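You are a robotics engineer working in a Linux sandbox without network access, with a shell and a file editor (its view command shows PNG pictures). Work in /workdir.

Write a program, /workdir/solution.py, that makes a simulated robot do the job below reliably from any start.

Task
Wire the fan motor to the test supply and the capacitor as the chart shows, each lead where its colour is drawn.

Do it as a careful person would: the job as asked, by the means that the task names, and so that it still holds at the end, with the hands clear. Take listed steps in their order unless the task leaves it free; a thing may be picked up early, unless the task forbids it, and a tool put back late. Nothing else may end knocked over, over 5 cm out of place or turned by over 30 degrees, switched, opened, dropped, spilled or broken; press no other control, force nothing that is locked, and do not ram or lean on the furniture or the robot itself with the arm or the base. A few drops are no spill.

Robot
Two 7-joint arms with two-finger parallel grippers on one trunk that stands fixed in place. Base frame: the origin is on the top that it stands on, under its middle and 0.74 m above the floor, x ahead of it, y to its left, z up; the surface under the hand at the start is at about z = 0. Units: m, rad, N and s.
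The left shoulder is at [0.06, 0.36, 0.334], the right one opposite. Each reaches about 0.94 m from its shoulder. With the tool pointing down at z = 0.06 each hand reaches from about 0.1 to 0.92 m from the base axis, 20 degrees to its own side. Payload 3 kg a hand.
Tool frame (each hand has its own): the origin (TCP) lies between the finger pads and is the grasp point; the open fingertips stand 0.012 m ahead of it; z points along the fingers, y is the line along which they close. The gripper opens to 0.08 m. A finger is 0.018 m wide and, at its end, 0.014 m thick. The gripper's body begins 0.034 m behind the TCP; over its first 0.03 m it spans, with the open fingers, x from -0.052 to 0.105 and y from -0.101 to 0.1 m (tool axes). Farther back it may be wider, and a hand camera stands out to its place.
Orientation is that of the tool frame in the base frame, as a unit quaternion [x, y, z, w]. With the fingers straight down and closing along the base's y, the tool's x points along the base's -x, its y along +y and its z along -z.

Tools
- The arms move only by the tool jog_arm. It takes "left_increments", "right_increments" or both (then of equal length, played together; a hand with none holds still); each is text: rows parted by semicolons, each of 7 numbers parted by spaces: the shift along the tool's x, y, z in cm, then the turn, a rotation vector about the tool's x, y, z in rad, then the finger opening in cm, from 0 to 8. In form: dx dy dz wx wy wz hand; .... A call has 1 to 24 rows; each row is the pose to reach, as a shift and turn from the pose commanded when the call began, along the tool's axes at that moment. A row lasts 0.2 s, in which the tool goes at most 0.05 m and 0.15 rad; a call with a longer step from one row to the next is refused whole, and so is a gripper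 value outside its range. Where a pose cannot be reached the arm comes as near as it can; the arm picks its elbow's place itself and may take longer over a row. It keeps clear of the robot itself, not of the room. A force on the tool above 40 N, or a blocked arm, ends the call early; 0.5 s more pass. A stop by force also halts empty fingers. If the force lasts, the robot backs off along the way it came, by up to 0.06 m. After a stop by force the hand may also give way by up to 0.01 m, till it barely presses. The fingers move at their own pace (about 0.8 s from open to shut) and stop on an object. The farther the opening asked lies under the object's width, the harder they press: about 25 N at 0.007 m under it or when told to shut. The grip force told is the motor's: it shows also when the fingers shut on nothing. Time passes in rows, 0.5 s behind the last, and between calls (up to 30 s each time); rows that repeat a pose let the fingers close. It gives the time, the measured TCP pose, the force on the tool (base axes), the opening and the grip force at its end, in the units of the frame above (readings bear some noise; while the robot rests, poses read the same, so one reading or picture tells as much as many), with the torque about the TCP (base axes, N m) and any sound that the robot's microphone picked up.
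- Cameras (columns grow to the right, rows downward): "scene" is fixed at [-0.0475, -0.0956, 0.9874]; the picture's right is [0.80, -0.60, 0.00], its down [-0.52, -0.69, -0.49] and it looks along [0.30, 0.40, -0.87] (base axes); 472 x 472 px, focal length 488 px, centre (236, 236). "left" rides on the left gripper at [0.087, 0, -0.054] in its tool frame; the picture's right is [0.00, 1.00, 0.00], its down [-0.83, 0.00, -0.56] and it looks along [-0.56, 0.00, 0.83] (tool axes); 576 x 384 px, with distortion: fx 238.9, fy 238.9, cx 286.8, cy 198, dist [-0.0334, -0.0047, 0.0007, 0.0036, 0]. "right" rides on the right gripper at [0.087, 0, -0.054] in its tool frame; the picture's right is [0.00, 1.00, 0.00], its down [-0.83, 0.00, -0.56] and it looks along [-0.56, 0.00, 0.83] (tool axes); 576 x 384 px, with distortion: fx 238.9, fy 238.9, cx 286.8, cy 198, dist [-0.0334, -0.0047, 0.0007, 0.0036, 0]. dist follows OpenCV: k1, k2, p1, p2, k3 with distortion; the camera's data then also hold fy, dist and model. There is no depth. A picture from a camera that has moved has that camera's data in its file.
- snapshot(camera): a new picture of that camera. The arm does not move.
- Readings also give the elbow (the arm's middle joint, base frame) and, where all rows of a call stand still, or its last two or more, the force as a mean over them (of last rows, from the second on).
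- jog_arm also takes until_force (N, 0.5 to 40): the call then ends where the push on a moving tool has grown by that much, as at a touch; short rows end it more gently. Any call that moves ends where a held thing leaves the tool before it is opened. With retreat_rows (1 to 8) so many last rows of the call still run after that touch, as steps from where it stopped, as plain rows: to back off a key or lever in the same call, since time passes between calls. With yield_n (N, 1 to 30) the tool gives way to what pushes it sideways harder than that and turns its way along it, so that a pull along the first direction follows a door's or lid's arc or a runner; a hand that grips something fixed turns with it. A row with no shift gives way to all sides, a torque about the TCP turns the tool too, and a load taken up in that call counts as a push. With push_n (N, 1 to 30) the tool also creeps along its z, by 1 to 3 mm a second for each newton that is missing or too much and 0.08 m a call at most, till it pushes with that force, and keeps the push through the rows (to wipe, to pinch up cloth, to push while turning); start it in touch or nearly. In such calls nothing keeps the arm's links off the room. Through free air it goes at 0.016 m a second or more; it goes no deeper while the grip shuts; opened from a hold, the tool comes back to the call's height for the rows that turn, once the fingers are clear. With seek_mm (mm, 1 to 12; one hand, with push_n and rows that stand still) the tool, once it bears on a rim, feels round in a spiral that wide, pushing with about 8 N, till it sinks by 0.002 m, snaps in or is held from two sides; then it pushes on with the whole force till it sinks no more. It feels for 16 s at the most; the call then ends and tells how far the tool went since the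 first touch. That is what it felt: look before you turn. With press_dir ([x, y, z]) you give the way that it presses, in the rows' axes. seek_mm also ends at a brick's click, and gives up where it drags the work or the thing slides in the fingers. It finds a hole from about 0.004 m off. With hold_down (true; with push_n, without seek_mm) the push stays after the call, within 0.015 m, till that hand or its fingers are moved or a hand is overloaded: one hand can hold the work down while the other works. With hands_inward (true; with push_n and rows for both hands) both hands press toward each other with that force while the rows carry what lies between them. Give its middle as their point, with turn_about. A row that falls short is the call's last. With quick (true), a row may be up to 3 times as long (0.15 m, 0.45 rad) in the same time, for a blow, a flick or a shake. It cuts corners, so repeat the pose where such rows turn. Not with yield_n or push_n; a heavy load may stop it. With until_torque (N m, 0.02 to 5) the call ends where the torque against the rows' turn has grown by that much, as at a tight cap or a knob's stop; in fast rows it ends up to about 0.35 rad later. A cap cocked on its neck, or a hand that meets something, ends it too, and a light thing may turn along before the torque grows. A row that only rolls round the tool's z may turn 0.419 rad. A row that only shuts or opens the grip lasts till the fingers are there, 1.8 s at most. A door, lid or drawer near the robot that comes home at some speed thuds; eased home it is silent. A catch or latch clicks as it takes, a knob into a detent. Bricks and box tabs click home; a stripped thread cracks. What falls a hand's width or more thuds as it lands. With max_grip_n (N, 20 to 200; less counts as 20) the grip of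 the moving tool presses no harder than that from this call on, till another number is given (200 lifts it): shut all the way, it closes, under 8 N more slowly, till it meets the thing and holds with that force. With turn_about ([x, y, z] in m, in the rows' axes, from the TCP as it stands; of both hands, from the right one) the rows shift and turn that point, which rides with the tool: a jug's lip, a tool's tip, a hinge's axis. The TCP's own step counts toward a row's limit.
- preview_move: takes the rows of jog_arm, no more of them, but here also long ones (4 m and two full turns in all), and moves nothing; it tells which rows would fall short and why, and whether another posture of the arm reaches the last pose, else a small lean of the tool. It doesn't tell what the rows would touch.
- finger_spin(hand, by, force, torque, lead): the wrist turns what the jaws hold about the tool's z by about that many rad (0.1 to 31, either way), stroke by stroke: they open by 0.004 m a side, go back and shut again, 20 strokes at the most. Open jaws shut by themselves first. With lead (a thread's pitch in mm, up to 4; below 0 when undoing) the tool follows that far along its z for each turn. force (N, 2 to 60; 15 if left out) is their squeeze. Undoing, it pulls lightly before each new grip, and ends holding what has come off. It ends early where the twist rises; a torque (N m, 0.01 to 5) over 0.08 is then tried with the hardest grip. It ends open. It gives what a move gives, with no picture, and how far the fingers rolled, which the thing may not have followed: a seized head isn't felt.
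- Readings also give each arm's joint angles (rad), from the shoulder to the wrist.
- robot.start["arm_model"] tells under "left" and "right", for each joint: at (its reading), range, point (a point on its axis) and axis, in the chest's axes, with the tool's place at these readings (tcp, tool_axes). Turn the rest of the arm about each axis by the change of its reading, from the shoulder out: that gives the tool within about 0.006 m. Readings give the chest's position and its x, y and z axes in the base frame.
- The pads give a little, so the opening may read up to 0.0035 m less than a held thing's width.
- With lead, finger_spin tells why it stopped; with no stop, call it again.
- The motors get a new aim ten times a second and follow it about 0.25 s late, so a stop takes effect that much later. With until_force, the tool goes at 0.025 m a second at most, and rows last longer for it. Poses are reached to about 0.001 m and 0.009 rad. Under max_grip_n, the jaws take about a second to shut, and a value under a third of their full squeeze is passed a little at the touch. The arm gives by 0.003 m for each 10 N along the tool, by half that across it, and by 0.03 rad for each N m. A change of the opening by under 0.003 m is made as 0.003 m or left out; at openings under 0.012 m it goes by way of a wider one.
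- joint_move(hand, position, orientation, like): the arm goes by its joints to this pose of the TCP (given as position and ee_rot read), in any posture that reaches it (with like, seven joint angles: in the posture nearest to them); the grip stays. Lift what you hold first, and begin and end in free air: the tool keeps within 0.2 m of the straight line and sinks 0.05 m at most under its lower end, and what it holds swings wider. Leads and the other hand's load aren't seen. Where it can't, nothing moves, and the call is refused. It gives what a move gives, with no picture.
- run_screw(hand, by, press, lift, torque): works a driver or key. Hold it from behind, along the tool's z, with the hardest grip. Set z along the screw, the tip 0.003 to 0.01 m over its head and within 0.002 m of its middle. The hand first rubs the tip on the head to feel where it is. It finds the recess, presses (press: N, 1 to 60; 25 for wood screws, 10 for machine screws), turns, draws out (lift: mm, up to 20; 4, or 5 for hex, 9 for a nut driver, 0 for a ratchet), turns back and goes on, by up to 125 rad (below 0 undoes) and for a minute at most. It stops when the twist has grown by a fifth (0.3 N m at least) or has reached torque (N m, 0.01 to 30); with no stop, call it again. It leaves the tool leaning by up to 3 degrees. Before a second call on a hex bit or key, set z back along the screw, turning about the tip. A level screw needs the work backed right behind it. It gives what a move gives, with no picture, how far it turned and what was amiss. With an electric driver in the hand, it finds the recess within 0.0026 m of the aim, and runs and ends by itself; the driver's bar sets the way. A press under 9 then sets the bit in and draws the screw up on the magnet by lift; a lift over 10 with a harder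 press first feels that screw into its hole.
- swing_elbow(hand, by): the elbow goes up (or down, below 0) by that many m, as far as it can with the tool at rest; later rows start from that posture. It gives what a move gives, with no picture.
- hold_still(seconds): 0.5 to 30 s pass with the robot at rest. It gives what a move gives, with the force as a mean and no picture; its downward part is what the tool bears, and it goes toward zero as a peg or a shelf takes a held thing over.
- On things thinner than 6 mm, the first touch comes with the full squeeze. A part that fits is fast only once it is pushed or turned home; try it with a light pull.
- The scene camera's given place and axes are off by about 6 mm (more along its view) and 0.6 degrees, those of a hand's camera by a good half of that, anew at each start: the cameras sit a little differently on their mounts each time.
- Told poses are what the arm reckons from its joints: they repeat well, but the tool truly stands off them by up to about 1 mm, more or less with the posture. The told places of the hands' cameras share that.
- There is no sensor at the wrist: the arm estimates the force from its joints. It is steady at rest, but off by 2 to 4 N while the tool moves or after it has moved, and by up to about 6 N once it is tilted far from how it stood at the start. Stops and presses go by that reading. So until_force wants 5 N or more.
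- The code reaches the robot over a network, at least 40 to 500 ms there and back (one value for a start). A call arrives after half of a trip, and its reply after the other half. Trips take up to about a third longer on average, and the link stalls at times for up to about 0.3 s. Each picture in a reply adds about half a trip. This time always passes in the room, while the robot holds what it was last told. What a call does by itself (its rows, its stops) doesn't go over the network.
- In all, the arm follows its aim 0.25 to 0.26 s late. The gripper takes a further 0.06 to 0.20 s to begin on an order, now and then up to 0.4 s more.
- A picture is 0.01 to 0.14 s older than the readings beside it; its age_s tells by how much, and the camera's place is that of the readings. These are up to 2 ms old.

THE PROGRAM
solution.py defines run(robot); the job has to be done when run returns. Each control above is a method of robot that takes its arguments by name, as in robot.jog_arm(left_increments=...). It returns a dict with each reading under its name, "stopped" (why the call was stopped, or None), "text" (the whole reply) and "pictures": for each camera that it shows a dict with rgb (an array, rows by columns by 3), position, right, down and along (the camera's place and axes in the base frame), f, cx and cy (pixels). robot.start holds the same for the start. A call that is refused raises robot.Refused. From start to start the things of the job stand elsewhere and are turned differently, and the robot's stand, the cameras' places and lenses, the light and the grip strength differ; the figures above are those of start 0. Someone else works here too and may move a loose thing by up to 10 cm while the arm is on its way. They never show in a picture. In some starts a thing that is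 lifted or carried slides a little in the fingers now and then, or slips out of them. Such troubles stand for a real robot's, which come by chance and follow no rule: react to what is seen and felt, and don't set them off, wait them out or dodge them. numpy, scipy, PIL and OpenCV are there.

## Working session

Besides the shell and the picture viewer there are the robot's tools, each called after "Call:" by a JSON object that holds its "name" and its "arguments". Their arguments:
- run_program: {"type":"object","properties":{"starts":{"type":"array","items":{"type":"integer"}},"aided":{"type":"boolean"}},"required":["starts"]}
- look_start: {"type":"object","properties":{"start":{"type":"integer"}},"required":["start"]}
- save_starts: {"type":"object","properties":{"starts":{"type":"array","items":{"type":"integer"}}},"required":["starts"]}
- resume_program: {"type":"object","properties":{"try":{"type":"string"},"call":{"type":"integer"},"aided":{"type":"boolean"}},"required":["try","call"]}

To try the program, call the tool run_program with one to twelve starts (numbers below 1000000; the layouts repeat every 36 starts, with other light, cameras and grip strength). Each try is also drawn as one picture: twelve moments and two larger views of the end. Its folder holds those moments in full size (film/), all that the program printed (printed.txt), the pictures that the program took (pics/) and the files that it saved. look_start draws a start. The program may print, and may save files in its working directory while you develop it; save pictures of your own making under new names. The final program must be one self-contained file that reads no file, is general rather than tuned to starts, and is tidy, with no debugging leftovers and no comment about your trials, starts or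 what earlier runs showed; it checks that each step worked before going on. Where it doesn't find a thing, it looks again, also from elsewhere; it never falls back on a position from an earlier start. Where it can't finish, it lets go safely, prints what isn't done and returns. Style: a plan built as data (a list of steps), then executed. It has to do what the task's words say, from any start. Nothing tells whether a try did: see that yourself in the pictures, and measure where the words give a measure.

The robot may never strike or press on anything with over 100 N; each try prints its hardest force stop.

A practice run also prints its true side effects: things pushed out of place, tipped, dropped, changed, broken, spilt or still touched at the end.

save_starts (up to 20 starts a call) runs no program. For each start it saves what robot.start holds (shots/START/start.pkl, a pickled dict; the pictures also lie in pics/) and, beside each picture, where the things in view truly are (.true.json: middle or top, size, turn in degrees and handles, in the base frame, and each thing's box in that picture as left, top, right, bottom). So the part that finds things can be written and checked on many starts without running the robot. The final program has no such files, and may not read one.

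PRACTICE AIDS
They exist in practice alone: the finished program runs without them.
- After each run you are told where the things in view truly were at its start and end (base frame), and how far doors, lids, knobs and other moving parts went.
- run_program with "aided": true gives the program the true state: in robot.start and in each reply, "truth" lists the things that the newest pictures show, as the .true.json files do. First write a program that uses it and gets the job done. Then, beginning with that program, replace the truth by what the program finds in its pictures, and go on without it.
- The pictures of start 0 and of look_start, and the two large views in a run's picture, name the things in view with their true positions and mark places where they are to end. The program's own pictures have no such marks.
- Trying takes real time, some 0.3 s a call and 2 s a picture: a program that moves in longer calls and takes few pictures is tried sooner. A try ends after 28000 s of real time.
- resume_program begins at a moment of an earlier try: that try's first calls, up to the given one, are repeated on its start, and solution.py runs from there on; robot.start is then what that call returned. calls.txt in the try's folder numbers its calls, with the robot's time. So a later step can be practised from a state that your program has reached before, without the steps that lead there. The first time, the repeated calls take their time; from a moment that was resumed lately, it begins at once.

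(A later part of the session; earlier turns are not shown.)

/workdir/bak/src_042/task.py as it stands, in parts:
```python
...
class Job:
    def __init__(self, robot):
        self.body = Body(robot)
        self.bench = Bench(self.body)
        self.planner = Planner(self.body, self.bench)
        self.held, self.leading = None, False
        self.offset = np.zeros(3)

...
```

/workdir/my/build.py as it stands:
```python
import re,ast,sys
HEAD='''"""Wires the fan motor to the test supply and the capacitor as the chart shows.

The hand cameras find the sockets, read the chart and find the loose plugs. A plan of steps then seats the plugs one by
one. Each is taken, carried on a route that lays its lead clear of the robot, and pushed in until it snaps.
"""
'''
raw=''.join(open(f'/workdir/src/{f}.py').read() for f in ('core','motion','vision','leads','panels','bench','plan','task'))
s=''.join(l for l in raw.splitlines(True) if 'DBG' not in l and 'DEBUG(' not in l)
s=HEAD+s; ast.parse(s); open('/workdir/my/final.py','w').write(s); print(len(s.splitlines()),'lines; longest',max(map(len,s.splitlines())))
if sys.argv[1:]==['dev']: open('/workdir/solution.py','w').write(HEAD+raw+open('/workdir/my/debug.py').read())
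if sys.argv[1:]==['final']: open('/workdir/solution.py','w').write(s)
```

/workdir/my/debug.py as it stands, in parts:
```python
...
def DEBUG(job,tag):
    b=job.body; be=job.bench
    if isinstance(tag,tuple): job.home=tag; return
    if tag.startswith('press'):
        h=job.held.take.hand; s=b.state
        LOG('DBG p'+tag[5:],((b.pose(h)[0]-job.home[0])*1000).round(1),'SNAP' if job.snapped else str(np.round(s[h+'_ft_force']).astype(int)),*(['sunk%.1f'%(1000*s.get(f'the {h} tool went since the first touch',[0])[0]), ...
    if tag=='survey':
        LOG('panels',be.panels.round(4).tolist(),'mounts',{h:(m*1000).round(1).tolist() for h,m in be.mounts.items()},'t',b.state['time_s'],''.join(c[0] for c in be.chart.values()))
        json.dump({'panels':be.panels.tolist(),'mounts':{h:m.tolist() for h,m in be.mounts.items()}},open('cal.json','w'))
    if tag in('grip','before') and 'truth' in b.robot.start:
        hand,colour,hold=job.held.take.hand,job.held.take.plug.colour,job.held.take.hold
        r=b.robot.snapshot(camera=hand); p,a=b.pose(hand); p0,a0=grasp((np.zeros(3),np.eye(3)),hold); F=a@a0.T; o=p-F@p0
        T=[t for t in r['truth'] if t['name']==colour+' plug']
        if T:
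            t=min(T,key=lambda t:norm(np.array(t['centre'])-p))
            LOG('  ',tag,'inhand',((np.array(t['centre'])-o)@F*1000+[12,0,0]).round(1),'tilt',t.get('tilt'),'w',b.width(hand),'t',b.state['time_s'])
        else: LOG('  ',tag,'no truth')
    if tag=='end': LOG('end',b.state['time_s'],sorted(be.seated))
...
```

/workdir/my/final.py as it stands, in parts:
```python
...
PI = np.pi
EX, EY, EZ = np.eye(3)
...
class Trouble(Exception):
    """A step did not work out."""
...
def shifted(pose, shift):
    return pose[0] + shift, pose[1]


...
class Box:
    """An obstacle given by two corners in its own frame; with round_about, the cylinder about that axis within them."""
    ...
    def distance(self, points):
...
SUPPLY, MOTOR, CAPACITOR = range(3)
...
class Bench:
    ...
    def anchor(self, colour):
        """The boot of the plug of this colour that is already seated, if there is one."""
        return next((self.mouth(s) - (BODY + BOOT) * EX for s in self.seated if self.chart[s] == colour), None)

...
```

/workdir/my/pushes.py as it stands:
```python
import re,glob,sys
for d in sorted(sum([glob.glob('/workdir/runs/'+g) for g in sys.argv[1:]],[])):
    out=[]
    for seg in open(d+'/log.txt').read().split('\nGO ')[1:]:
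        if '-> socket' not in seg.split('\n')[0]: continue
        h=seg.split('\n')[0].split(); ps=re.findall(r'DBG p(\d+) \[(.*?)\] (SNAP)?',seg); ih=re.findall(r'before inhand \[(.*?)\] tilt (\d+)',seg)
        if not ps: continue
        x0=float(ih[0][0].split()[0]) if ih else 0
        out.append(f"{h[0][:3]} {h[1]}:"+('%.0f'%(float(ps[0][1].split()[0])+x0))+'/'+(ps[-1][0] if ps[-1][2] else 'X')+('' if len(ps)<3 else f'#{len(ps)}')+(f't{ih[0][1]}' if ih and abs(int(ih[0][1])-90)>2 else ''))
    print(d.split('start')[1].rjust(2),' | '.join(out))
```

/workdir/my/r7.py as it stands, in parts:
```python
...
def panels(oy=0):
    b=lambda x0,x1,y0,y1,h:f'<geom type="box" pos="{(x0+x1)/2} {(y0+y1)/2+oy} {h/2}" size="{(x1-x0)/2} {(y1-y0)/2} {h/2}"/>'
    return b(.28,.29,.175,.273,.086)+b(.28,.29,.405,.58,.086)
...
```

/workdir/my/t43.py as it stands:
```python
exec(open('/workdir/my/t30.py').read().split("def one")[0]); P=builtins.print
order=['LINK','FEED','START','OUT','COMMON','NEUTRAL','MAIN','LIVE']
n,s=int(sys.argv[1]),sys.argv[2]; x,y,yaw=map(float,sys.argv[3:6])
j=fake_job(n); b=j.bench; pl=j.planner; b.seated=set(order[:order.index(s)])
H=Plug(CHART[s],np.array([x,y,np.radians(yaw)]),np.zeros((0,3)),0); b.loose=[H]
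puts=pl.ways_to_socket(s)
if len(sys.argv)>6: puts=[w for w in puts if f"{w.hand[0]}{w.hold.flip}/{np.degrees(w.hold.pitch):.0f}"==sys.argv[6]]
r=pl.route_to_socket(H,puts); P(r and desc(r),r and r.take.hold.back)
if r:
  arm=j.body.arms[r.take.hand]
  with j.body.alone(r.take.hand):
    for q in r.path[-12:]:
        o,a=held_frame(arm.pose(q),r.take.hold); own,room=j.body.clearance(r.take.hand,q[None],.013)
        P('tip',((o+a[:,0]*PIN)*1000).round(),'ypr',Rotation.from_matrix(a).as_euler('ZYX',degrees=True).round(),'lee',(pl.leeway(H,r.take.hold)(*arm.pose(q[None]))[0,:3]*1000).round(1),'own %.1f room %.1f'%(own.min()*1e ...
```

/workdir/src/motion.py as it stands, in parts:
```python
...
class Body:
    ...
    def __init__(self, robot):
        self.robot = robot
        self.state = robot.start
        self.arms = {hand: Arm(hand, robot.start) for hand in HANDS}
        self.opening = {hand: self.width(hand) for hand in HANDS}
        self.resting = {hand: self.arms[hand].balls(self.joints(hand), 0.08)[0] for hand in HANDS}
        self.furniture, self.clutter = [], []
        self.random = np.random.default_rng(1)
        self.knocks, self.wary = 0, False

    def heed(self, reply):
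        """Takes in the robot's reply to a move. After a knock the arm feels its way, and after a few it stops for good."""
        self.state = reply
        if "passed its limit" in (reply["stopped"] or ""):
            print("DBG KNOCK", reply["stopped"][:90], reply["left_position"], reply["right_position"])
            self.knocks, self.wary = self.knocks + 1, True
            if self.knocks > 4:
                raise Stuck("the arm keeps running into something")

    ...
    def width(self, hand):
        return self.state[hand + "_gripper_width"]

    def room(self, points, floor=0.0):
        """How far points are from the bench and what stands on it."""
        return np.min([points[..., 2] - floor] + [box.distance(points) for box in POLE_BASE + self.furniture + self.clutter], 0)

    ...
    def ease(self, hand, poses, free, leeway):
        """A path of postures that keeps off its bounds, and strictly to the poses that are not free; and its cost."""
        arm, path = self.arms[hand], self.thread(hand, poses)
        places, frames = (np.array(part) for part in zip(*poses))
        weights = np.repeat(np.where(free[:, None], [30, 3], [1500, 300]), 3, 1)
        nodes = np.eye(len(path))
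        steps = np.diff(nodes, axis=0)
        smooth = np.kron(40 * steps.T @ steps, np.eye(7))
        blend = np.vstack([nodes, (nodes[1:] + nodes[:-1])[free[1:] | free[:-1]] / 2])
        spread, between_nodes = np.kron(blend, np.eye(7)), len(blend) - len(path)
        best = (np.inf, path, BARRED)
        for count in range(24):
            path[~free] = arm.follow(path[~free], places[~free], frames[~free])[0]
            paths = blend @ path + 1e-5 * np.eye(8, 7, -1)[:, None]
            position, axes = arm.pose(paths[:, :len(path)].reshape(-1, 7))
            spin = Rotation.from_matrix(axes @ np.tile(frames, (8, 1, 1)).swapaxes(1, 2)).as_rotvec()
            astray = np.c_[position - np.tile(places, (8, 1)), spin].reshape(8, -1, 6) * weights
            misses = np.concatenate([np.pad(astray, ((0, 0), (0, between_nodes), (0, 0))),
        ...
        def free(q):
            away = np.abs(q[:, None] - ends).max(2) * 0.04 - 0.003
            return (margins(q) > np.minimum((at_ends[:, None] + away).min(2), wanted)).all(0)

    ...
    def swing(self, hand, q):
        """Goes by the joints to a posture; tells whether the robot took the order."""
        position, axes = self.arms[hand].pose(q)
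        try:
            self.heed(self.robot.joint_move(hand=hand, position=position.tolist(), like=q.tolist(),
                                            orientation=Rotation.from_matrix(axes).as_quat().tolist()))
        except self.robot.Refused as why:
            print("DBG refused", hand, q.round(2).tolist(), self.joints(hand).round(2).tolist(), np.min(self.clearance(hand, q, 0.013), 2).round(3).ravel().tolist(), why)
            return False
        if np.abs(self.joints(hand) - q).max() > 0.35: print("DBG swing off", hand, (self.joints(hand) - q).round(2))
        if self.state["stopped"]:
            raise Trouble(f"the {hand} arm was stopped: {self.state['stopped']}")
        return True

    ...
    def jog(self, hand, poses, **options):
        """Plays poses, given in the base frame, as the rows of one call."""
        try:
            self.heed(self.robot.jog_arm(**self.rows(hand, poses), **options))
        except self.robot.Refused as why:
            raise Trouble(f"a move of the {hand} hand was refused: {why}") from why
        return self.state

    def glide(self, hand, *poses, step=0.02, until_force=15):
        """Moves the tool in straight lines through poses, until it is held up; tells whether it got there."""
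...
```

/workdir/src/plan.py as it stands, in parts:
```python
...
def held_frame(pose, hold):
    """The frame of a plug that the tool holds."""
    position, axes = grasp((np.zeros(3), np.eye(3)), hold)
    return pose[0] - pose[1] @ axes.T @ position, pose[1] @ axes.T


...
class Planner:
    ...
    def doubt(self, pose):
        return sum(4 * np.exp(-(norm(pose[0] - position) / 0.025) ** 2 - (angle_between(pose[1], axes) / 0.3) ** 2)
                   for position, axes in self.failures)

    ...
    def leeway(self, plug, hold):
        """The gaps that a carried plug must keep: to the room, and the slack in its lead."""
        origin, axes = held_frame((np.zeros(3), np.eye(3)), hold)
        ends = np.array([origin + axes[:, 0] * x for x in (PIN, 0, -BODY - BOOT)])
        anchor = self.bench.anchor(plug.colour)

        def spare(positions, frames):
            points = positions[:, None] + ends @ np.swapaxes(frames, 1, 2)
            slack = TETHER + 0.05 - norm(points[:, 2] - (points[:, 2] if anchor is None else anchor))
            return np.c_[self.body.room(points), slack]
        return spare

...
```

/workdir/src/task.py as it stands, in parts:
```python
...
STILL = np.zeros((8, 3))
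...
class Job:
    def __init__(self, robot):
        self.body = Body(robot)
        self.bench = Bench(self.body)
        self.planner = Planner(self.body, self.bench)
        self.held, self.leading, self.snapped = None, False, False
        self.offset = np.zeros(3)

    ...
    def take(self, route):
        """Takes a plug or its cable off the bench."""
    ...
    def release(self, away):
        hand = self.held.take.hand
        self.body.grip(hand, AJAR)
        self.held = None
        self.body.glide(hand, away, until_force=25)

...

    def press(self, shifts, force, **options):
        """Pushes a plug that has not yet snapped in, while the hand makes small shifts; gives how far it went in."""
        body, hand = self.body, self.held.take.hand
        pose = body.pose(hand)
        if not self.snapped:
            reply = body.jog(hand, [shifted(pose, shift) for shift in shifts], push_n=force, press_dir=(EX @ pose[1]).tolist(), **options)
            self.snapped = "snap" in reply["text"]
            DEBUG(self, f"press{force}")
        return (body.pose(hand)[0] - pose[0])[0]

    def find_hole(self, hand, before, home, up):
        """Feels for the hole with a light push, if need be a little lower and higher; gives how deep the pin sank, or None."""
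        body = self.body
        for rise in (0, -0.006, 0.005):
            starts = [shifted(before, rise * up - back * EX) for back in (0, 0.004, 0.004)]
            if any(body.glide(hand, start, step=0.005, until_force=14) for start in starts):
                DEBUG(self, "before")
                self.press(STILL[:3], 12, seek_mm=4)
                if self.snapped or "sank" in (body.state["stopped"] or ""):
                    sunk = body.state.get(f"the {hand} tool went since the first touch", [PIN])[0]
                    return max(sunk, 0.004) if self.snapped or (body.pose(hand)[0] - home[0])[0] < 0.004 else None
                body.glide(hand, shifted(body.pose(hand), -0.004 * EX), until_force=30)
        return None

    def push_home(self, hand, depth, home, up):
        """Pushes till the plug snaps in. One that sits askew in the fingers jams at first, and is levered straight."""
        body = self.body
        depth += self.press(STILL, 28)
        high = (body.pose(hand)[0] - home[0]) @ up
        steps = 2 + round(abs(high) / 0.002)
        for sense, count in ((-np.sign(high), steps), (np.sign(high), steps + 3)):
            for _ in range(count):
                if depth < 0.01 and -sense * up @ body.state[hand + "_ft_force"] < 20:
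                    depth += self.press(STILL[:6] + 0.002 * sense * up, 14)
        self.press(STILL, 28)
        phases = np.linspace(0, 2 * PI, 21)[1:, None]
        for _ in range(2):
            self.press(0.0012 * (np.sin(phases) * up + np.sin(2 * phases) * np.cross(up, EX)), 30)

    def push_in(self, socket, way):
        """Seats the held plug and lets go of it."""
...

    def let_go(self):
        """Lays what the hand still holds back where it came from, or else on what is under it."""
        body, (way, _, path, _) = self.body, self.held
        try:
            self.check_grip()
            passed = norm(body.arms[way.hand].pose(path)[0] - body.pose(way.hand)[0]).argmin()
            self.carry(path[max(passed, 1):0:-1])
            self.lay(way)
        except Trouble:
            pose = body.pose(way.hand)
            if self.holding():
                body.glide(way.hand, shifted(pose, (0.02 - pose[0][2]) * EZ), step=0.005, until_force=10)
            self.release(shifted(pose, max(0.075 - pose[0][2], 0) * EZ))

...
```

```bash
cd /workdir; cat > my/sub.py <<'E'
def sub(f,a,b):
    f='/workdir/'+f; s=open(f).read(); assert s.count(a)==1,(f,s.count(a),a); open(f,'w').write(s.replace(a,b))
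def cut(f,a,b,new):
    f='/workdir/'+f; s=open(f).read(); i=s.index(a); j=s.index(b,i); open(f,'w').write(s[:i]+new+s[j:])
E
python - <<'E'
exec(open('/workdir/my/sub.py').read())
m='src/motion.py'; t='src/task.py'; p='src/plan.py'
sub(m,"self.knocks, self.wary = 0, False","self.knocks, self.wary, self.snapped = 0, False, False")
sub(m,"""        self.state = reply
""","""        self.state = reply
        self.snapped |= "snap" in reply["text"]
""")
sub(m,"""        blend = np.vstack([nodes, (nodes[1:] + nodes[:-1])[free[1:] | free[:-1]] / 2])
""","""        legs = np.flatnonzero(free[1:] | free[:-1])
        blend = np.vstack([nodes] + [nodes[chosen] + share * steps[chosen] for chosen, share in
                                     ((legs, 0.5), (legs[-3:], 0.25), (legs[-3:], 0.75), (legs[-1:], 0.88))])
""")
sub(m,"""            if self.state["stopped"]:
                raise Trouble(f"the {hand} hand was held up on its way")""","""            if self.state["stopped"] and "robot's body" not in self.state["stopped"]:
                raise Trouble(f"the {hand} hand was held up on its way")""")
sub(p,"return sum(4 * np.exp(","return sum(8 * np.exp(")
cut(t,"    def press(self","    def let_go(self",'''    def press(self, shifts, force, **options):
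        """Pushes a plug that has not yet snapped in, while the hand makes small shifts."""
        body, hand = self.body, self.held.take.hand
        pose = body.pose(hand)
        if not body.snapped:
            body.jog(hand, [shifted(pose, shift) for shift in shifts], push_n=force, press_dir=(EX @ pose[1]).tolist(), **options)
            DEBUG(self, f"press{force}")

    def shove(self, hand, step, force):
        """Adds to a full push for a moment; a stop at the robot's force limit is no knock here."""
        body = self.body
        if not body.snapped:
            kept, body.knocks = (body.knocks, body.wary), 0
            body.glide(hand, shifted(body.pose(hand), 0.006 * EX), step=step, until_force=force)
            body.knocks, body.wary = kept
            DEBUG(self, f"pressS{force}")

    def find_hole(self, hand, before, home, up):
        """Feels for the hole with a light push, if need be a little lower and higher; tells whether the pin sank in."""
        body = self.body
        for rise in (0, -0.006, 0.005):
            starts = [shifted(before, rise * up - back * EX) for back in (0, 0.004, -0.002)]
            if any(body.glide(hand, start, step=0.005, until_force=14) for start in starts):
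                DEBUG(self, "before")
                self.press(STILL[:3], 12, seek_mm=4)
                if body.snapped or "sank" in (body.state["stopped"] or ""):
                    return (body.pose(hand)[0] - home[0])[0] < 0.004
                body.glide(hand, shifted(body.pose(hand), -0.004 * EX), until_force=30)
        return False

    def lever(self, hand, home, up):
        """A plug that sits askew in the fingers jams in the hole's mouth; it is levered straight till it slides on."""
        body = self.body
        jammed = body.pose(hand)[0]
        sense = -1 if (jammed - home[0]) @ up > 0 else 1
        steps, gone = 2 + round(abs((jammed - home[0]) @ up) / 0.002), 0
        for way in [sense] * steps + [-sense] * (steps + 3):
            if -way * up @ body.state[hand + "_ft_force"] < 16:
                self.press(STILL[:6] + 0.002 * way * up, 14)
                gone += way
            if body.pose(hand)[0][0] > max(jammed[0] + 0.003, home[0][0] - 0.008):
                return
        self.press(STILL[:6] - 0.002 * gone * up, 14)

    def push_home(self, hand, home, up):
        """Pushes till the plug snaps in: steadily, then harder, then with a slight wiggle."""
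        phases = np.linspace(0, 2 * PI, 21)[1:, None]
        wiggle = 0.0012 * (np.sin(phases) * up + np.sin(2 * phases) * np.cross(up, EX))
        for short, harder in ((0.008, (0.0003, 8)), (0.002, (0.0015, 14))):
            self.press(STILL, 28)
            if (home[0] - self.body.pose(hand)[0])[0] > short:
                self.lever(hand, home, up)
            self.press(STILL, 28)
            self.shove(hand, *harder)
            self.press(wiggle, 30)

    def push_in(self, socket, way):
        """Seats the held plug and lets go of it."""
        body, hand = self.body, way.hand
        gate, before, home = (shifted(pose, pose[1] @ self.offset) for pose in way.poses)
        up, body.snapped = held_frame(home, way.hold)[1][:, 2], False
        DEBUG(self, home)
        if self.find_hole(hand, before, home, up):
            self.push_home(hand, home, up)
        if not body.snapped:
            for _ in range(2):
                body.jog(hand, [shifted(body.pose(hand), (before[0] - body.pose(hand)[0]) * EX * i / 8) for i in range(1, 9)])
            body.glide(hand, before, gate, step=0.005, until_force=20)
            raise Trouble(f"the plug did not snap into {socket}")
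        self.bench.seated.add(socket)
        body.glide(hand, shifted(body.pose(hand), -0.002 * EX))
        self.release(shifted(body.pose(hand), gate[0] - before[0] - 0.008 * EX))
        body.glide(hand, shifted(body.pose(hand), 0.05 * EZ))

''')
sub(t,"self.held, self.leading, self.snapped = None, False, False","self.held, self.leading = None, False")
sub('my/debug.py',"job.snapped","b.snapped")
sub('my/debug.py',"'w',b.width(hand),'t',b.state['time_s'])","'w',b.width(hand),*(['F',np.round(b.state[hand+'_ft_force']).astype(int)] if tag=='before' else []),'t',b.state['time_s'])")
E
export OMP_NUM_THREADS=1; python my/t43.py 11 LINK .098 .146 105 r1/0 | tail -6;  python my/t43.py 5 START .35 .08 70 | tail -5;  python my/t43.py 5 LINK .17 .192 90 ; python my/t43.py 21 FEED .165 .135 -87 r0/18 | tail -5
```

```text
tip [263. 305.  75.] ypr [1. 6. 7.] lee [49.7 52.  75.7] own 21.7 room 35.1
tip [265. 322.  75.] ypr [-1.  9.  9.] lee [33.2 35.4 63.5] own 21.0 room 31.2
tip [263. 328.  73.] ypr [-4. 12.  9.] lee [26.6 29.3 59.9] own 23.4 room 28.0
tip [247. 344.  89.] ypr [-5. 17. 11.] lee [16.8 32.1 72.8] own 17.8 room 25.5
tip [264. 413. 142.] ypr [-6. 18. 22.] lee [54.3 62.8 91.5] own 28.7 room 40.3
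tip [256. 420.  70.] ypr [ 0.  0. 20.] lee [ 4. 22. 64.] own 0.6 room 10.9
tip [268. 345.  73.] ypr [-1.  9.  7.] lee [60.4 61.1 79. ] own 21.0 room 31.9
tip [268. 362.  70.] ypr [-3. 12.  8.] lee [43.1 43.2 64.4] own 23.6 room 30.6
tip [253. 374.  61.] ypr [-8. 19.  8.] lee [31.8 37.  66.8] own 15.9 room 29.5
tip [242. 420.  88.] ypr [-14.  30.  14.] lee [18.1 34.9 75.5] own 22.9 room 34.7
tip [256. 430.  70.] ypr [ 0.  0. 20.] lee [ 4.  22.  39.6] own 2.9 room 27.1
l1/35/-30:12 0.012
tip [240. 243.  69.] ypr [12. 28. 12.] lee [20.1 35.6 72.7] own 18.8 room 17.8
tip [250. 288.  70.] ypr [14. 31. 16.] lee [16.8 26.5 61.2] own 14.2 room 19.1
tip [277. 296.  83.] ypr [ 4. 34.  9.] lee [22.1 22.2 48.4] own 16.1 room 15.2
tip [304. 303.  92.] ypr [-4. 33. -4.] lee [33.5 33.9 50.9] own 17.8 room 27.5
tip [298. 333.  86.] ypr [ -7.  33. -15.] lee [59.8 61.7 74.1] own 18.1 room 39.8
tip [275. 355.  76.] ypr [ -9.  32. -24.] lee [50.3 47.9 58.9] own 18.3 room 22.4
tip [263. 363.  73.] ypr [-12.  29. -29.] lee [42.1 40.7 59.5] own 19.9 room 21.4
tip [246. 415.  67.] ypr [ -9.  25. -25.] lee [14.2 30.3 68.2] own 13.7 room 27.8
tip [241. 444.  62.] ypr [ -5.  21. -25.] lee [19.2 36.  75.1] own 19.4 room 35.0
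tip [240. 455.  60.] ypr [ -1.  16. -27.] lee [20.4 37.7 76.8] own 20.9 room 42.2
tip [236. 479.  59.] ypr [  5.  11. -29.] lee [23.9 41.5 71.3] own 24.8 room 46.6
tip [249. 470.  70.] ypr [ -0.   0. -30.] lee [11. 29. 70.] own 13.2 room 38.0
tip [241. 202.  72.] ypr [-34.  27.  17.] lee [19.3 32.5 64.7] own 19.4 room 33.6
tip [239. 203.  67.] ypr [-19.  19.  23.] lee [21.3 37.4 74.9] own 20.6 room 45.6
tip [237. 216.  67.] ypr [-10.  11.  26.] lee [22.9 40.3 78.4] own 21.6 room 47.8
tip [226. 229.  67.] ypr [-3.  6. 28.] lee [33.9 51.7 72.8] own 23.3 room 53.8
tip [249. 245.  70.] ypr [-0.  0. 30.] lee [11. 29. 70.] own 20.1 room 41.4
```

```bash
cd /workdir; python - <<'E'
exec(open('/workdir/my/sub.py').read())
m='src/motion.py'; t='src/task.py'; p='src/plan.py'
sub(p,'''        """The gaps that a carried plug must keep: to the room, and the slack in its lead."""''','''        """The gaps that a carried plug must keep: to the room, to the air over the motor's panel, and the slack in its lead."""''')
sub(p,"""        anchor = self.bench.anchor(plug.colour)

        def spare""","""        anchor = self.bench.anchor(plug.colour)
        wall = Box((0, -0.085, 0), (0.1, 0.085, 0.2), np.r_[self.bench.panels[MOTOR], 0])

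        def spare""")
sub(p,"np.c_[self.body.room(points), slack]","np.c_[np.minimum(self.body.room(points), wall.distance(points)), slack]")
sub(m,"""[nodes[chosen] + share * steps[chosen] for chosen, share in
                                     ((legs, 0.5), (legs[-3:], 0.25), (legs[-3:], 0.75), (legs[-1:], 0.88))])""","""[nodes[some] + share * steps[some] for some, share in ((legs, 0.5), (legs[-1:], 0.8))])""")
E
export OMP_NUM_THREADS=1; python my/t43.py 11 LINK .098 .146 105 r1/0 | (head -1; tail -6);  python my/t43.py 5 START .35 .08 70 | (head -1; tail -4);  python my/t43.py 5 START .382 .146 121 r1/6 | (head -1; tail -4);  python my/t43.py 11 START .346 .048 78 | (head -1; tail -4); python my/t43.py 21 FEED .165 .135 -87 r0/18
```

```text
r1/0/20:15 0.024
r1/0/20:10 0.024
r1/6/20s:14 0.016
r1/0/40:10 0.016
r0/18/30s:10 0.024
tip [198. 202.  97.] ypr [-85.  18.  -1.] lee [63.3 66.  73.8] own 21.7 room 20.4
tip [211. 215.  90.] ypr [-79.  19.  -0.] lee [49.  52.9 63.9] own 19.4 room 20.0
tip [221. 223.  81.] ypr [-76.  21.  -1.] lee [39.5 43.6 55.5] own 18.7 room 20.3
tip [226. 229.  74.] ypr [-73.  23.  -1.] lee [33.9 38.7 51.8] own 18.8 room 20.8
tip [232. 230.  73.] ypr [-69.  26.   0.] lee [28.3 34.2 50.1] own 18.8 room 22.3
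tip [237. 228.  75.] ypr [-61.  29.   4.] lee [23.2 30.7 51.7] own 18.2 room 24.2
tip [240. 216.  77.] ypr [-50.  31.   9.] lee [20.4 30.3 57.3] own 18.2 room 24.8
tip [241. 202.  72.] ypr [-35.  27.  17.] lee [19.4 32.6 64.6] own 19.3 room 33.2
tip [239. 204.  67.] ypr [-20.  19.  23.] lee [20.6 36.6 74. ] own 19.7 room 44.6
tip [238. 217.  67.] ypr [-10.  11.  26.] lee [21.9 39.3 78.5] own 19.8 room 47.2
tip [230. 231.  67.] ypr [-3.  6. 28.] lee [30.3 48.2 72.8] own 21.6 room 51.6
tip [249. 245.  70.] ypr [-0.  0. 30.] lee [11. 29. 70.] own 20.1 room 41.4
```

```bash
cd /workdir; export OMP_NUM_THREADS=1; for a in "11 LINK .098 .146 105 r1/0" "5 START .35 .08 70" "5 START .382 .146 121 r1/6" "11 START .346 .048 78"; do python my/t43.py $a | tail -4; echo; done
```

```text
tip [261. 332.  68.] ypr [-5. 14.  8.] lee [23.  26.7 59.3] own 22.4 room 25.6
tip [247. 345.  68.] ypr [-10.  21.   7.] lee [16.5 30.7 68.6] own 15.7 room 25.0
tip [244. 403. 114.] ypr [-13.  26.  15.] lee [15.6 31.2 67.8] own 29.2 room 38.0
tip [256. 420.  70.] ypr [ 0.  0. 20.] lee [ 4. 22. 64.] own 0.6 room 10.9

tip [267. 361.  71.] ypr [-3. 11.  9.] lee [43.5 43.9 65.7] own 21.4 room 30.3
tip [261. 372.  62.] ypr [-7. 16.  9.] lee [33.4 35.2 62. ] own 19.1 room 25.3
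tip [245. 415.  85.] ypr [-12.  25.  15.] lee [14.8 30.7 67.7] own 25.0 room 36.6
tip [256. 430.  70.] ypr [ 0.  0. 20.] lee [ 4.  22.  39.6] own 2.9 room 27.1

tip [267. 361.  72.] ypr [-3. 10. 10.] lee [44.3 44.7 66.3] own 22.6 room 28.8
tip [260. 369.  63.] ypr [-7. 16. 10.] lee [35.6 37.6 63.9] own 19.1 room 23.1
tip [246. 415.  86.] ypr [-11.  25.  17.] lee [14.5 30.5 67.8] own 24.6 room 36.7
tip [256. 430.  70.] ypr [ 0.  0. 20.] lee [ 4.  22.  39.6] own 2.6 room 27.9

tip [254. 325.  77.] ypr [-2.  8. 26.] lee [30.6 37.7 70.8] own 21.2 room 22.5
tip [257. 333.  74.] ypr [-4.  9. 30.] lee [22.5 29.4 64.5] own 22.8 room 21.4
tip [247. 333.  60.] ypr [-4. 10. 33.] lee [25.7 36.9 71. ] own 14.1 room 19.5
tip [256. 380.  70.] ypr [ 0.  0. 40.] lee [ 4.  22.  39.6] own 6.0 room 27.3
```

```bash
cd /workdir; python my/build.py dev; sed -i 's/ps=re.findall(r.DBG p(\\d+) /ps=re.findall(r\x27DBG p(S?\\d+) /' my/pushes.py; grep -o "ps=re.findall([^;]*" my/pushes.py
```

```text
1723 lines; longest 155
ps=re.findall(r'DBG p(S?\d+) \[(.*?)\] (SNAP)?',seg)
```

Call:
{"name": "run_program", "arguments": {"starts": [11,18,19,20,22,23,24,26,28,30,31,33], "aided": true}}

```text
start 11: the program ran to its end; ended at 1009 s after 381 calls; force stops 2, the hardest at 59 N; side effects: none; picture: runs/044_start11/film.png
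truly, at the start (base frame, m): black patch lead middle [0.243, 0.85, 0.003]; red patch lead middle [0.392, 0.786, 0.003]; red plug middle [0.393, 0.672, 0.007], turned -166.0 degrees; red plug middle [0.443, 0.684, 0.007], turned -166.0 degrees; yellow patch lead middle [0.107, 0.019, 0.003]; yellow plug middle [0.053, 0.119, 0.007], turned 15.0 degrees; yellow plug middle [0.103, 0.133, 0.007], turned 16.0 degrees; blue patch lead middle [0.295, -0.067, 0.003]; blue plug middle [0.292, 0.047, 0.007], turned -12.0 degrees; blue plug middle [0.343, 0.037, 0.007], turned -12.0 degrees
truly, at the end (base frame, m): black patch lead middle [0.141, 0.534, 0.019]; black plug middle [0.248, 0.5, 0.042], turned -90.0 degrees; black plug middle [0.248, 0.575, 0.042], turned -90.0 degrees; red patch lead middle [0.145, 0.536, 0.023]; red plug middle [0.248, 0.46, 0.042], turned -90.0 degrees; red plug middle [0.248, 0.615, 0.042], turned -90.0 degrees; yellow patch lead middle [0.215, 0.308, 0.016]; yellow plug middle [0.248, 0.195, 0.042], turned -90.0 degrees; yellow plug middle [0.248, 0.42, 0.042], turned -90.0 degrees; blue patch lead middle [0.2, 0.269, 0.015]; blue plug middle [0.248, 0.155, 0.042], turned -90.0 degrees; blue plug middle [0.247, 0.38, 0.042], turned -90.0 degrees
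the plug did not snap into START
All four leads are plugged in as the chart shows.

start 18: the program ran to its end; ended at 796 s after 317 calls; force stops 0; side effects: none; picture: runs/044_start18/film.png
truly, at the start (base frame, m): black patch lead middle [0.105, 0.861, 0.003]; black plug middle [0.125, 0.749, 0.007], turned -156.0 degrees; black plug middle [0.173, 0.77, 0.007], turned -156.0 degrees; red patch lead middle [0.324, 0.885, 0.003]; red plug middle [0.328, 0.772, 0.007], turned -164.0 degrees; red plug middle [0.379, 0.786, 0.007], turned -164.0 degrees; yellow patch lead middle [0.155, 0.007, 0.003]; yellow plug middle [0.165, 0.12, 0.007], turned -18.0 degrees; yellow plug middle [0.214, 0.104, 0.007], turned -18.0 degrees; blue patch lead middle [0.393, -0.013, 0.003]; blue plug middle [0.341, 0.089, 0.007], turned 14.0 degrees; blue plug middle [0.392, 0.101, 0.007], turned 14.0 degrees
truly, at the end (base frame, m): black patch lead middle [0.142, 0.584, 0.019]; black plug middle [0.248, 0.55, 0.042], turned -90.0 degrees; black plug middle [0.248, 0.625, 0.042], turned -90.0 degrees; red patch lead middle [0.145, 0.585, 0.022]; red plug middle [0.248, 0.51, 0.042], turned -90.0 degrees; red plug middle [0.248, 0.665, 0.042], turned -89.0 degrees; yellow patch lead middle [0.222, 0.357, 0.022]; yellow plug middle [0.248, 0.245, 0.042], turned -90.0 degrees; yellow plug middle [0.248, 0.47, 0.042], turned -90.0 degrees; blue patch lead middle [0.21, 0.319, 0.019]; blue plug middle [0.248, 0.205, 0.042], turned -91.0 degrees; blue plug middle [0.248, 0.43, 0.042], turned -90.0 degrees
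All four leads are plugged in as the chart shows.

start 19: the program ran to its end; ended at 907 s after 305 calls; force stops 0; side effects: none; picture: runs/044_start19/film.png
truly, at the start (base frame, m): black patch lead middle [0.201, 0.9, 0.003]; black plug middle [0.175, 0.79, 0.007], turned 180.0 degrees; black plug middle [0.227, 0.789, 0.007], turned 180.0 degrees; red patch lead middle [0.318, 0.888, 0.003]; red plug middle [0.287, 0.778, 0.007], turned 178.0 degrees; red plug middle [0.339, 0.776, 0.007], turned 178.0 degrees; yellow patch lead middle [0.119, 0.148, 0.003]; yellow plug middle [0.159, 0.254, 0.007], turned -34.0 degrees; yellow plug middle [0.202, 0.226, 0.007], turned -34.0 degrees; blue patch lead middle [0.385, -0.01, 0.003]; blue plug middle [0.366, 0.102, 0.007], turned -4.0 degrees; blue plug middle [0.418, 0.098, 0.007], turned -4.0 degrees
truly, at the end (base frame, m): black patch lead middle [0.141, 0.584, 0.019]; black plug middle [0.248, 0.55, 0.042], turned -90.0 degrees; black plug middle [0.248, 0.625, 0.042], turned -90.0 degrees; red patch lead middle [0.145, 0.585, 0.022]; red plug middle [0.248, 0.51, 0.042], turned -90.0 degrees; red plug middle [0.248, 0.665, 0.042], turned -90.0 degrees; yellow patch lead middle [0.222, 0.357, 0.023]; yellow plug middle [0.248, 0.245, 0.042], turned -90.0 degrees; yellow plug middle [0.247, 0.47, 0.042], turned -90.0 degrees; blue patch lead middle [0.212, 0.319, 0.019]; blue plug middle [0.248, 0.205, 0.042], turned -91.0 degrees; blue plug middle [0.248, 0.43, 0.042], turned -90.0 degrees
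All four leads are plugged in as the chart shows.

start 20: the program ran to its end; ended at 891 s after 332 calls; force stops 0; side effects: none; picture: runs/044_start20/film.png
truly, at the start (base frame, m): black patch lead middle [0.137, 0.809, 0.003]; black plug middle [0.152, 0.696, 0.007], turned -159.0 degrees; black plug middle [0.201, 0.715, 0.007], turned -159.0 degrees; red patch lead middle [0.433, 0.878, 0.003]; red plug middle [0.348, 0.801, 0.007], turned 145.0 degrees; red plug middle [0.391, 0.772, 0.007], turned 145.0 degrees; yellow patch lead middle [0.182, 0.122, 0.003]; yellow plug middle [0.165, 0.234, 0.007], turned 22.0 degrees; blue patch lead middle [0.385, -0.015, 0.003]
truly, at the end (base frame, m): black patch lead middle [0.142, 0.583, 0.019]; black plug middle [0.248, 0.55, 0.042], turned -90.0 degrees; black plug middle [0.248, 0.625, 0.042], turned -90.0 degrees; red patch lead middle [0.145, 0.585, 0.023]; red plug middle [0.248, 0.51, 0.042], turned -90.0 degrees; red plug middle [0.248, 0.665, 0.042], turned -89.0 degrees; yellow patch lead middle [0.221, 0.358, 0.026]; yellow plug middle [0.248, 0.245, 0.042], turned -90.0 degrees; yellow plug middle [0.248, 0.47, 0.042], turned -90.0 degrees; blue patch lead middle [0.212, 0.319, 0.02]; blue plug middle [0.248, 0.205, 0.042], turned -91.0 degrees; blue plug middle [0.248, 0.43, 0.042], turned -90.0 degrees
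All four leads are plugged in as the chart shows.

start 22: the program ran to its end; ended at 865 s after 353 calls; force stops 0; side effects: none; picture: runs/044_start22/film.png
truly, at the start (base frame, m): red patch lead middle [0.208, 0.847, 0.003]; red plug middle [0.23, 0.736, 0.007], turned 178.0 degrees; yellow patch lead middle [0.184, 0.046, 0.003]; blue patch lead middle [0.425, 0.005, 0.003]; blue plug middle [0.406, 0.117, 0.007], turned -4.0 degrees; blue plug middle [0.458, 0.114, 0.007], turned -4.0 degrees
truly, at the end (base frame, m): black patch lead middle [0.142, 0.583, 0.019]; black plug middle [0.248, 0.55, 0.042], turned -90.0 degrees; black plug middle [0.248, 0.625, 0.042], turned -90.0 degrees; red patch lead middle [0.145, 0.584, 0.022]; red plug middle [0.248, 0.51, 0.042], turned -90.0 degrees; red plug middle [0.248, 0.665, 0.042], turned -89.0 degrees; yellow patch lead middle [0.223, 0.358, 0.031]; yellow plug middle [0.248, 0.245, 0.042], turned -90.0 degrees; yellow plug middle [0.248, 0.47, 0.042], turned -90.0 degrees; blue patch lead middle [0.212, 0.319, 0.02]; blue plug middle [0.248, 0.205, 0.042], turned -91.0 degrees; blue plug middle [0.248, 0.43, 0.042], turned -90.0 degrees
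All four leads are plugged in as the chart shows.

start 23: the program ran to its end; ended at 841 s after 319 calls; force stops 0; side effects: none; picture: runs/044_start23/film.png
truly, at the start (base frame, m): red patch lead middle [0.397, 0.89, 0.003]; red plug middle [0.314, 0.812, 0.007], turned 146.0 degrees; red plug middle [0.357, 0.783, 0.007], turned 146.0 degrees; yellow patch lead middle [0.111, -0.01, 0.003]; yellow plug middle [0.148, 0.098, 0.007], turned -32.0 degrees; yellow plug middle [0.192, 0.071, 0.007], turned -32.0 degrees; blue patch lead middle [0.269, 0.028, 0.003]; blue plug middle [0.259, 0.141, 0.007], turned -8.0 degrees; blue plug middle [0.311, 0.134, 0.007], turned -8.0 degrees
truly, at the end (base frame, m): black patch lead middle [0.142, 0.584, 0.019]; black plug middle [0.248, 0.55, 0.042], turned -90.0 degrees; black plug middle [0.248, 0.625, 0.042], turned -90.0 degrees; red patch lead middle [0.145, 0.585, 0.023]; red plug middle [0.248, 0.51, 0.042], turned -90.0 degrees; red plug middle [0.248, 0.665, 0.042], turned -90.0 degrees; yellow patch lead middle [0.221, 0.357, 0.02]; yellow plug middle [0.248, 0.245, 0.042], turned -90.0 degrees; yellow plug middle [0.248, 0.47, 0.042], turned -90.0 degrees; blue patch lead middle [0.207, 0.318, 0.018]; blue plug middle [0.248, 0.205, 0.042], turned -91.0 degrees; blue plug middle [0.248, 0.43, 0.042], turned -90.0 degrees
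All four leads are plugged in as the chart shows.

start 24: the program ran to its end; ended at 812 s after 336 calls; force stops 0; side effects: none; picture: runs/044_start24/film.png
truly, at the start (base frame, m): black patch lead middle [0.163, 0.845, 0.003]; red patch lead middle [0.428, 0.911, 0.003]; red plug middle [0.377, 0.809, 0.007], turned 167.0 degrees; red plug middle [0.428, 0.797, 0.007], turned 167.0 degrees; yellow patch lead middle [0.177, -0.004, 0.004]; yellow plug middle [0.15, 0.112, 0.007], turned 2.0 degrees; yellow plug middle [0.215, 0.102, 0.008], turned -4.0 degrees; blue patch lead middle [0.213, 0.034, 0.003]; blue plug middle [0.264, 0.137, 0.007], turned -37.0 degrees; blue plug middle [0.304, 0.102, 0.007], turned -38.0 degrees
truly, at the end (base frame, m): black patch lead middle [0.141, 0.583, 0.019]; black plug middle [0.248, 0.55, 0.042], turned -90.0 degrees; black plug middle [0.248, 0.625, 0.042], turned -90.0 degrees; red patch lead middle [0.144, 0.585, 0.022]; red plug middle [0.248, 0.51, 0.042], turned -90.0 degrees; red plug middle [0.248, 0.665, 0.042], turned -90.0 degrees; yellow patch lead middle [0.221, 0.358, 0.02]; yellow plug middle [0.248, 0.245, 0.042], turned -90.0 degrees; yellow plug middle [0.248, 0.47, 0.042], turned -90.0 degrees; blue patch lead middle [0.209, 0.319, 0.018]; blue plug middle [0.248, 0.205, 0.042], turned -91.0 degrees; blue plug middle [0.248, 0.43, 0.042], turned -90.0 degrees
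All four leads are plugged in as the chart shows.

start 26: the program ran to its end; ended at 1289 s after 396 calls; force stops 0; side effects: none; picture: runs/044_start26/film.png
truly, at the start (base frame, m): black plug middle [0.208, 0.687, 0.007], turned -146.0 degrees; red patch lead middle [0.363, 0.914, 0.003]; red plug middle [0.319, 0.809, 0.007], turned 170.0 degrees; red plug middle [0.37, 0.8, 0.007], turned 170.0 degrees; yellow patch lead middle [0.216, 0.124, 0.003]; yellow plug middle [0.145, 0.213, 0.007], turned 25.0 degrees; yellow plug middle [0.192, 0.235, 0.007], turned 25.0 degrees; blue patch lead middle [0.375, 0.032, 0.003]; blue plug middle [0.365, 0.145, 0.007], turned -9.0 degrees; blue plug middle [0.417, 0.139, 0.007], turned -8.0 degrees
truly, at the end (base frame, m): black patch lead middle [0.141, 0.584, 0.019]; black plug middle [0.248, 0.55, 0.042], turned -90.0 degrees; black plug middle [0.248, 0.625, 0.042], turned -90.0 degrees; red patch lead middle [0.145, 0.585, 0.023]; red plug middle [0.248, 0.51, 0.042], turned -90.0 degrees; red plug middle [0.248, 0.665, 0.042], turned -90.0 degrees; yellow patch lead middle [0.239, 0.359, 0.025]; yellow plug middle [0.248, 0.245, 0.042], turned -90.0 degrees; yellow plug middle [0.248, 0.47, 0.042], turned -90.0 degrees; blue patch lead middle [0.222, 0.313, 0.027]; blue plug middle [0.248, 0.205, 0.042], turned -90.0 degrees; blue plug middle [0.248, 0.43, 0.042], turned -90.0 degrees
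the fingers did not get down to the yellow lead
there is no way to take the yellow lead to FEED
there is no way to take the yellow lead to FEED
there is no way to take the yellow lead to FEED
there is no way to take the yellow lead to FEED
there is no way to take the yellow lead to FEED
there is no way to take the yellow lead to FEED
there is no way to take the yellow lead to FEED
All four leads are plugged in as the chart shows.

start 28: the program ran to its end; ended at 858 s after 347 calls; force stops 2, the hardest at 40 N; side effects: none; picture: runs/044_start28/film.png
truly, at the start (base frame, m): black patch lead middle [0.081, 0.731, 0.003]; black plug middle [0.13, 0.628, 0.007], turned -142.0 degrees; black plug middle [0.171, 0.66, 0.007], turned -142.0 degrees; red patch lead middle [0.333, 0.844, 0.003]; red plug middle [0.264, 0.753, 0.007], turned 156.0 degrees; red plug middle [0.312, 0.732, 0.007], turned 156.0 degrees; yellow patch lead middle [0.198, 0.031, 0.003]; yellow plug middle [0.131, 0.123, 0.007], turned 23.0 degrees; yellow plug middle [0.179, 0.143, 0.007], turned 23.0 degrees; blue patch lead middle [0.425, -0.019, 0.003]; blue plug middle [0.365, 0.077, 0.007], turned 19.0 degrees; blue plug middle [0.414, 0.094, 0.007], turned 19.0 degrees
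truly, at the end (base frame, m): black patch lead middle [0.141, 0.585, 0.019]; black plug middle [0.248, 0.55, 0.042], turned -90.0 degrees; black plug middle [0.247, 0.625, 0.042], turned -90.0 degrees; red patch lead middle [0.145, 0.585, 0.022]; red plug middle [0.248, 0.51, 0.042], turned -90.0 degrees; red plug middle [0.248, 0.665, 0.042], turned -90.0 degrees; yellow patch lead middle [0.22, 0.356, 0.025]; yellow plug middle [0.248, 0.245, 0.042], turned -90.0 degrees; yellow plug middle [0.248, 0.47, 0.042], turned -90.0 degrees; blue patch lead middle [0.207, 0.318, 0.017]; blue plug middle [0.248, 0.205, 0.042], turned -91.0 degrees; blue plug middle [0.248, 0.43, 0.042], turned -90.0 degrees
the plug did not snap into LIVE
All four leads are plugged in as the chart shows.

start 30: the program ran to its end; ended at 1127 s after 443 calls; force stops 1, the hardest at 40 N; side effects: none; picture: runs/044_start30/film.png
truly, at the start (base frame, m): black plug middle [0.186, 0.664, 0.007], turned -158.0 degrees; red patch lead middle [0.231, 0.876, 0.003]; red plug middle [0.272, 0.77, 0.007], turned -146.0 degrees; red plug middle [0.315, 0.799, 0.007], turned -146.0 degrees; yellow patch lead middle [0.254, -0.013, 0.004]; yellow plug middle [0.176, 0.072, 0.007], turned 27.0 degrees; yellow plug middle [0.222, 0.093, 0.007], turned 28.0 degrees; blue patch lead middle [0.339, -0.003, 0.004]; blue plug middle [0.313, 0.108, 0.007], turned 2.0 degrees; blue plug middle [0.363, 0.108, 0.007], turned 4.0 degrees
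truly, at the end (base frame, m): black patch lead middle [0.142, 0.588, 0.019]; black plug middle [0.248, 0.55, 0.042], turned -90.0 degrees; black plug middle [0.248, 0.625, 0.042], turned -90.0 degrees; red patch lead middle [0.145, 0.583, 0.022]; red plug middle [0.248, 0.51, 0.042], turned -90.0 degrees; red plug middle [0.248, 0.665, 0.042], turned -90.0 degrees; yellow patch lead middle [0.21, 0.351, 0.021]; yellow plug middle [0.248, 0.245, 0.042], turned -90.0 degrees; yellow plug middle [0.248, 0.47, 0.042], turned -90.0 degrees; blue patch lead middle [0.184, 0.317, 0.03]; blue plug middle [0.248, 0.205, 0.042], turned 90.0 degrees; blue plug middle [0.248, 0.43, 0.042], turned 90.0 degrees
the fingers did not get down to the yellow lead
the fingers did not get down to the yellow lead
the fingers did not get down to the yellow lead
All four leads are plugged in as the chart shows.

start 31: the program ran to its end; ended at 775 s after 316 calls; force stops 0; side effects: none; picture: runs/044_start31/film.png
truly, at the start (base frame, m): red patch lead middle [0.411, 0.831, 0.003]; red plug middle [0.399, 0.718, 0.007], turned -173.0 degrees; red plug middle [0.45, 0.724, 0.007], turned -173.0 degrees; yellow patch lead middle [0.233, 0.071, 0.003]; yellow plug middle [0.15, 0.149, 0.007], turned 33.0 degrees; yellow plug middle [0.193, 0.178, 0.007], turned 33.0 degrees; blue patch lead middle [0.29, 0.047, 0.004]; blue plug middle [0.337, 0.15, 0.007], turned -39.0 degrees; blue plug middle [0.379, 0.118, 0.007], turned -36.0 degrees
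truly, at the end (base frame, m): black patch lead middle [0.141, 0.584, 0.019]; black plug middle [0.248, 0.55, 0.042], turned -90.0 degrees; black plug middle [0.248, 0.625, 0.042], turned -90.0 degrees; red patch lead middle [0.145, 0.585, 0.023]; red plug middle [0.248, 0.51, 0.042], turned -90.0 degrees; red plug middle [0.248, 0.665, 0.042], turned -90.0 degrees; yellow patch lead middle [0.222, 0.357, 0.029]; yellow plug middle [0.248, 0.245, 0.042], turned -90.0 degrees; yellow plug middle [0.248, 0.47, 0.042], turned -90.0 degrees; blue patch lead middle [0.211, 0.32, 0.019]; blue plug middle [0.248, 0.205, 0.042], turned -91.0 degrees; blue plug middle [0.248, 0.43, 0.042], turned -90.0 degrees
All four leads are plugged in as the chart shows.

start 33: the program ran to its end; ended at 1012 s after 383 calls; force stops 0; side effects: none; picture: runs/044_start33/film.png
truly, at the start (base frame, m): black patch lead middle [0.249, 0.868, 0.003]; black plug middle [0.179, 0.776, 0.007], turned 156.0 degrees; black plug middle [0.231, 0.757, 0.007], turned 156.0 degrees; red patch lead middle [0.227, 0.767, 0.003]; red plug middle [0.17, 0.668, 0.007], turned 163.0 degrees; red plug middle [0.22, 0.653, 0.007], turned 163.0 degrees; yellow patch lead middle [0.087, 0.127, 0.003]; blue patch lead middle [0.16, 0.063, 0.003]; blue plug middle [0.171, 0.176, 0.007], turned -19.0 degrees; blue plug middle [0.22, 0.16, 0.007], turned -19.0 degrees
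truly, at the end (base frame, m): black patch lead middle [0.142, 0.584, 0.019]; black plug middle [0.248, 0.55, 0.042], turned -90.0 degrees; black plug middle [0.248, 0.625, 0.042], turned -90.0 degrees; red patch lead middle [0.145, 0.589, 0.021]; red plug middle [0.248, 0.51, 0.042], turned -90.0 degrees; red plug middle [0.248, 0.665, 0.042], turned -90.0 degrees; yellow patch lead middle [0.22, 0.357, 0.026]; yellow plug middle [0.248, 0.245, 0.042], turned -90.0 degrees; yellow plug middle [0.248, 0.47, 0.042], turned -90.0 degrees; blue patch lead middle [0.21, 0.32, 0.019]; blue plug middle [0.248, 0.205, 0.042], turned -91.0 degrees; blue plug middle [0.248, 0.43, 0.042], turned -90.0 degrees
All four leads are plugged in as the chart shows.
```

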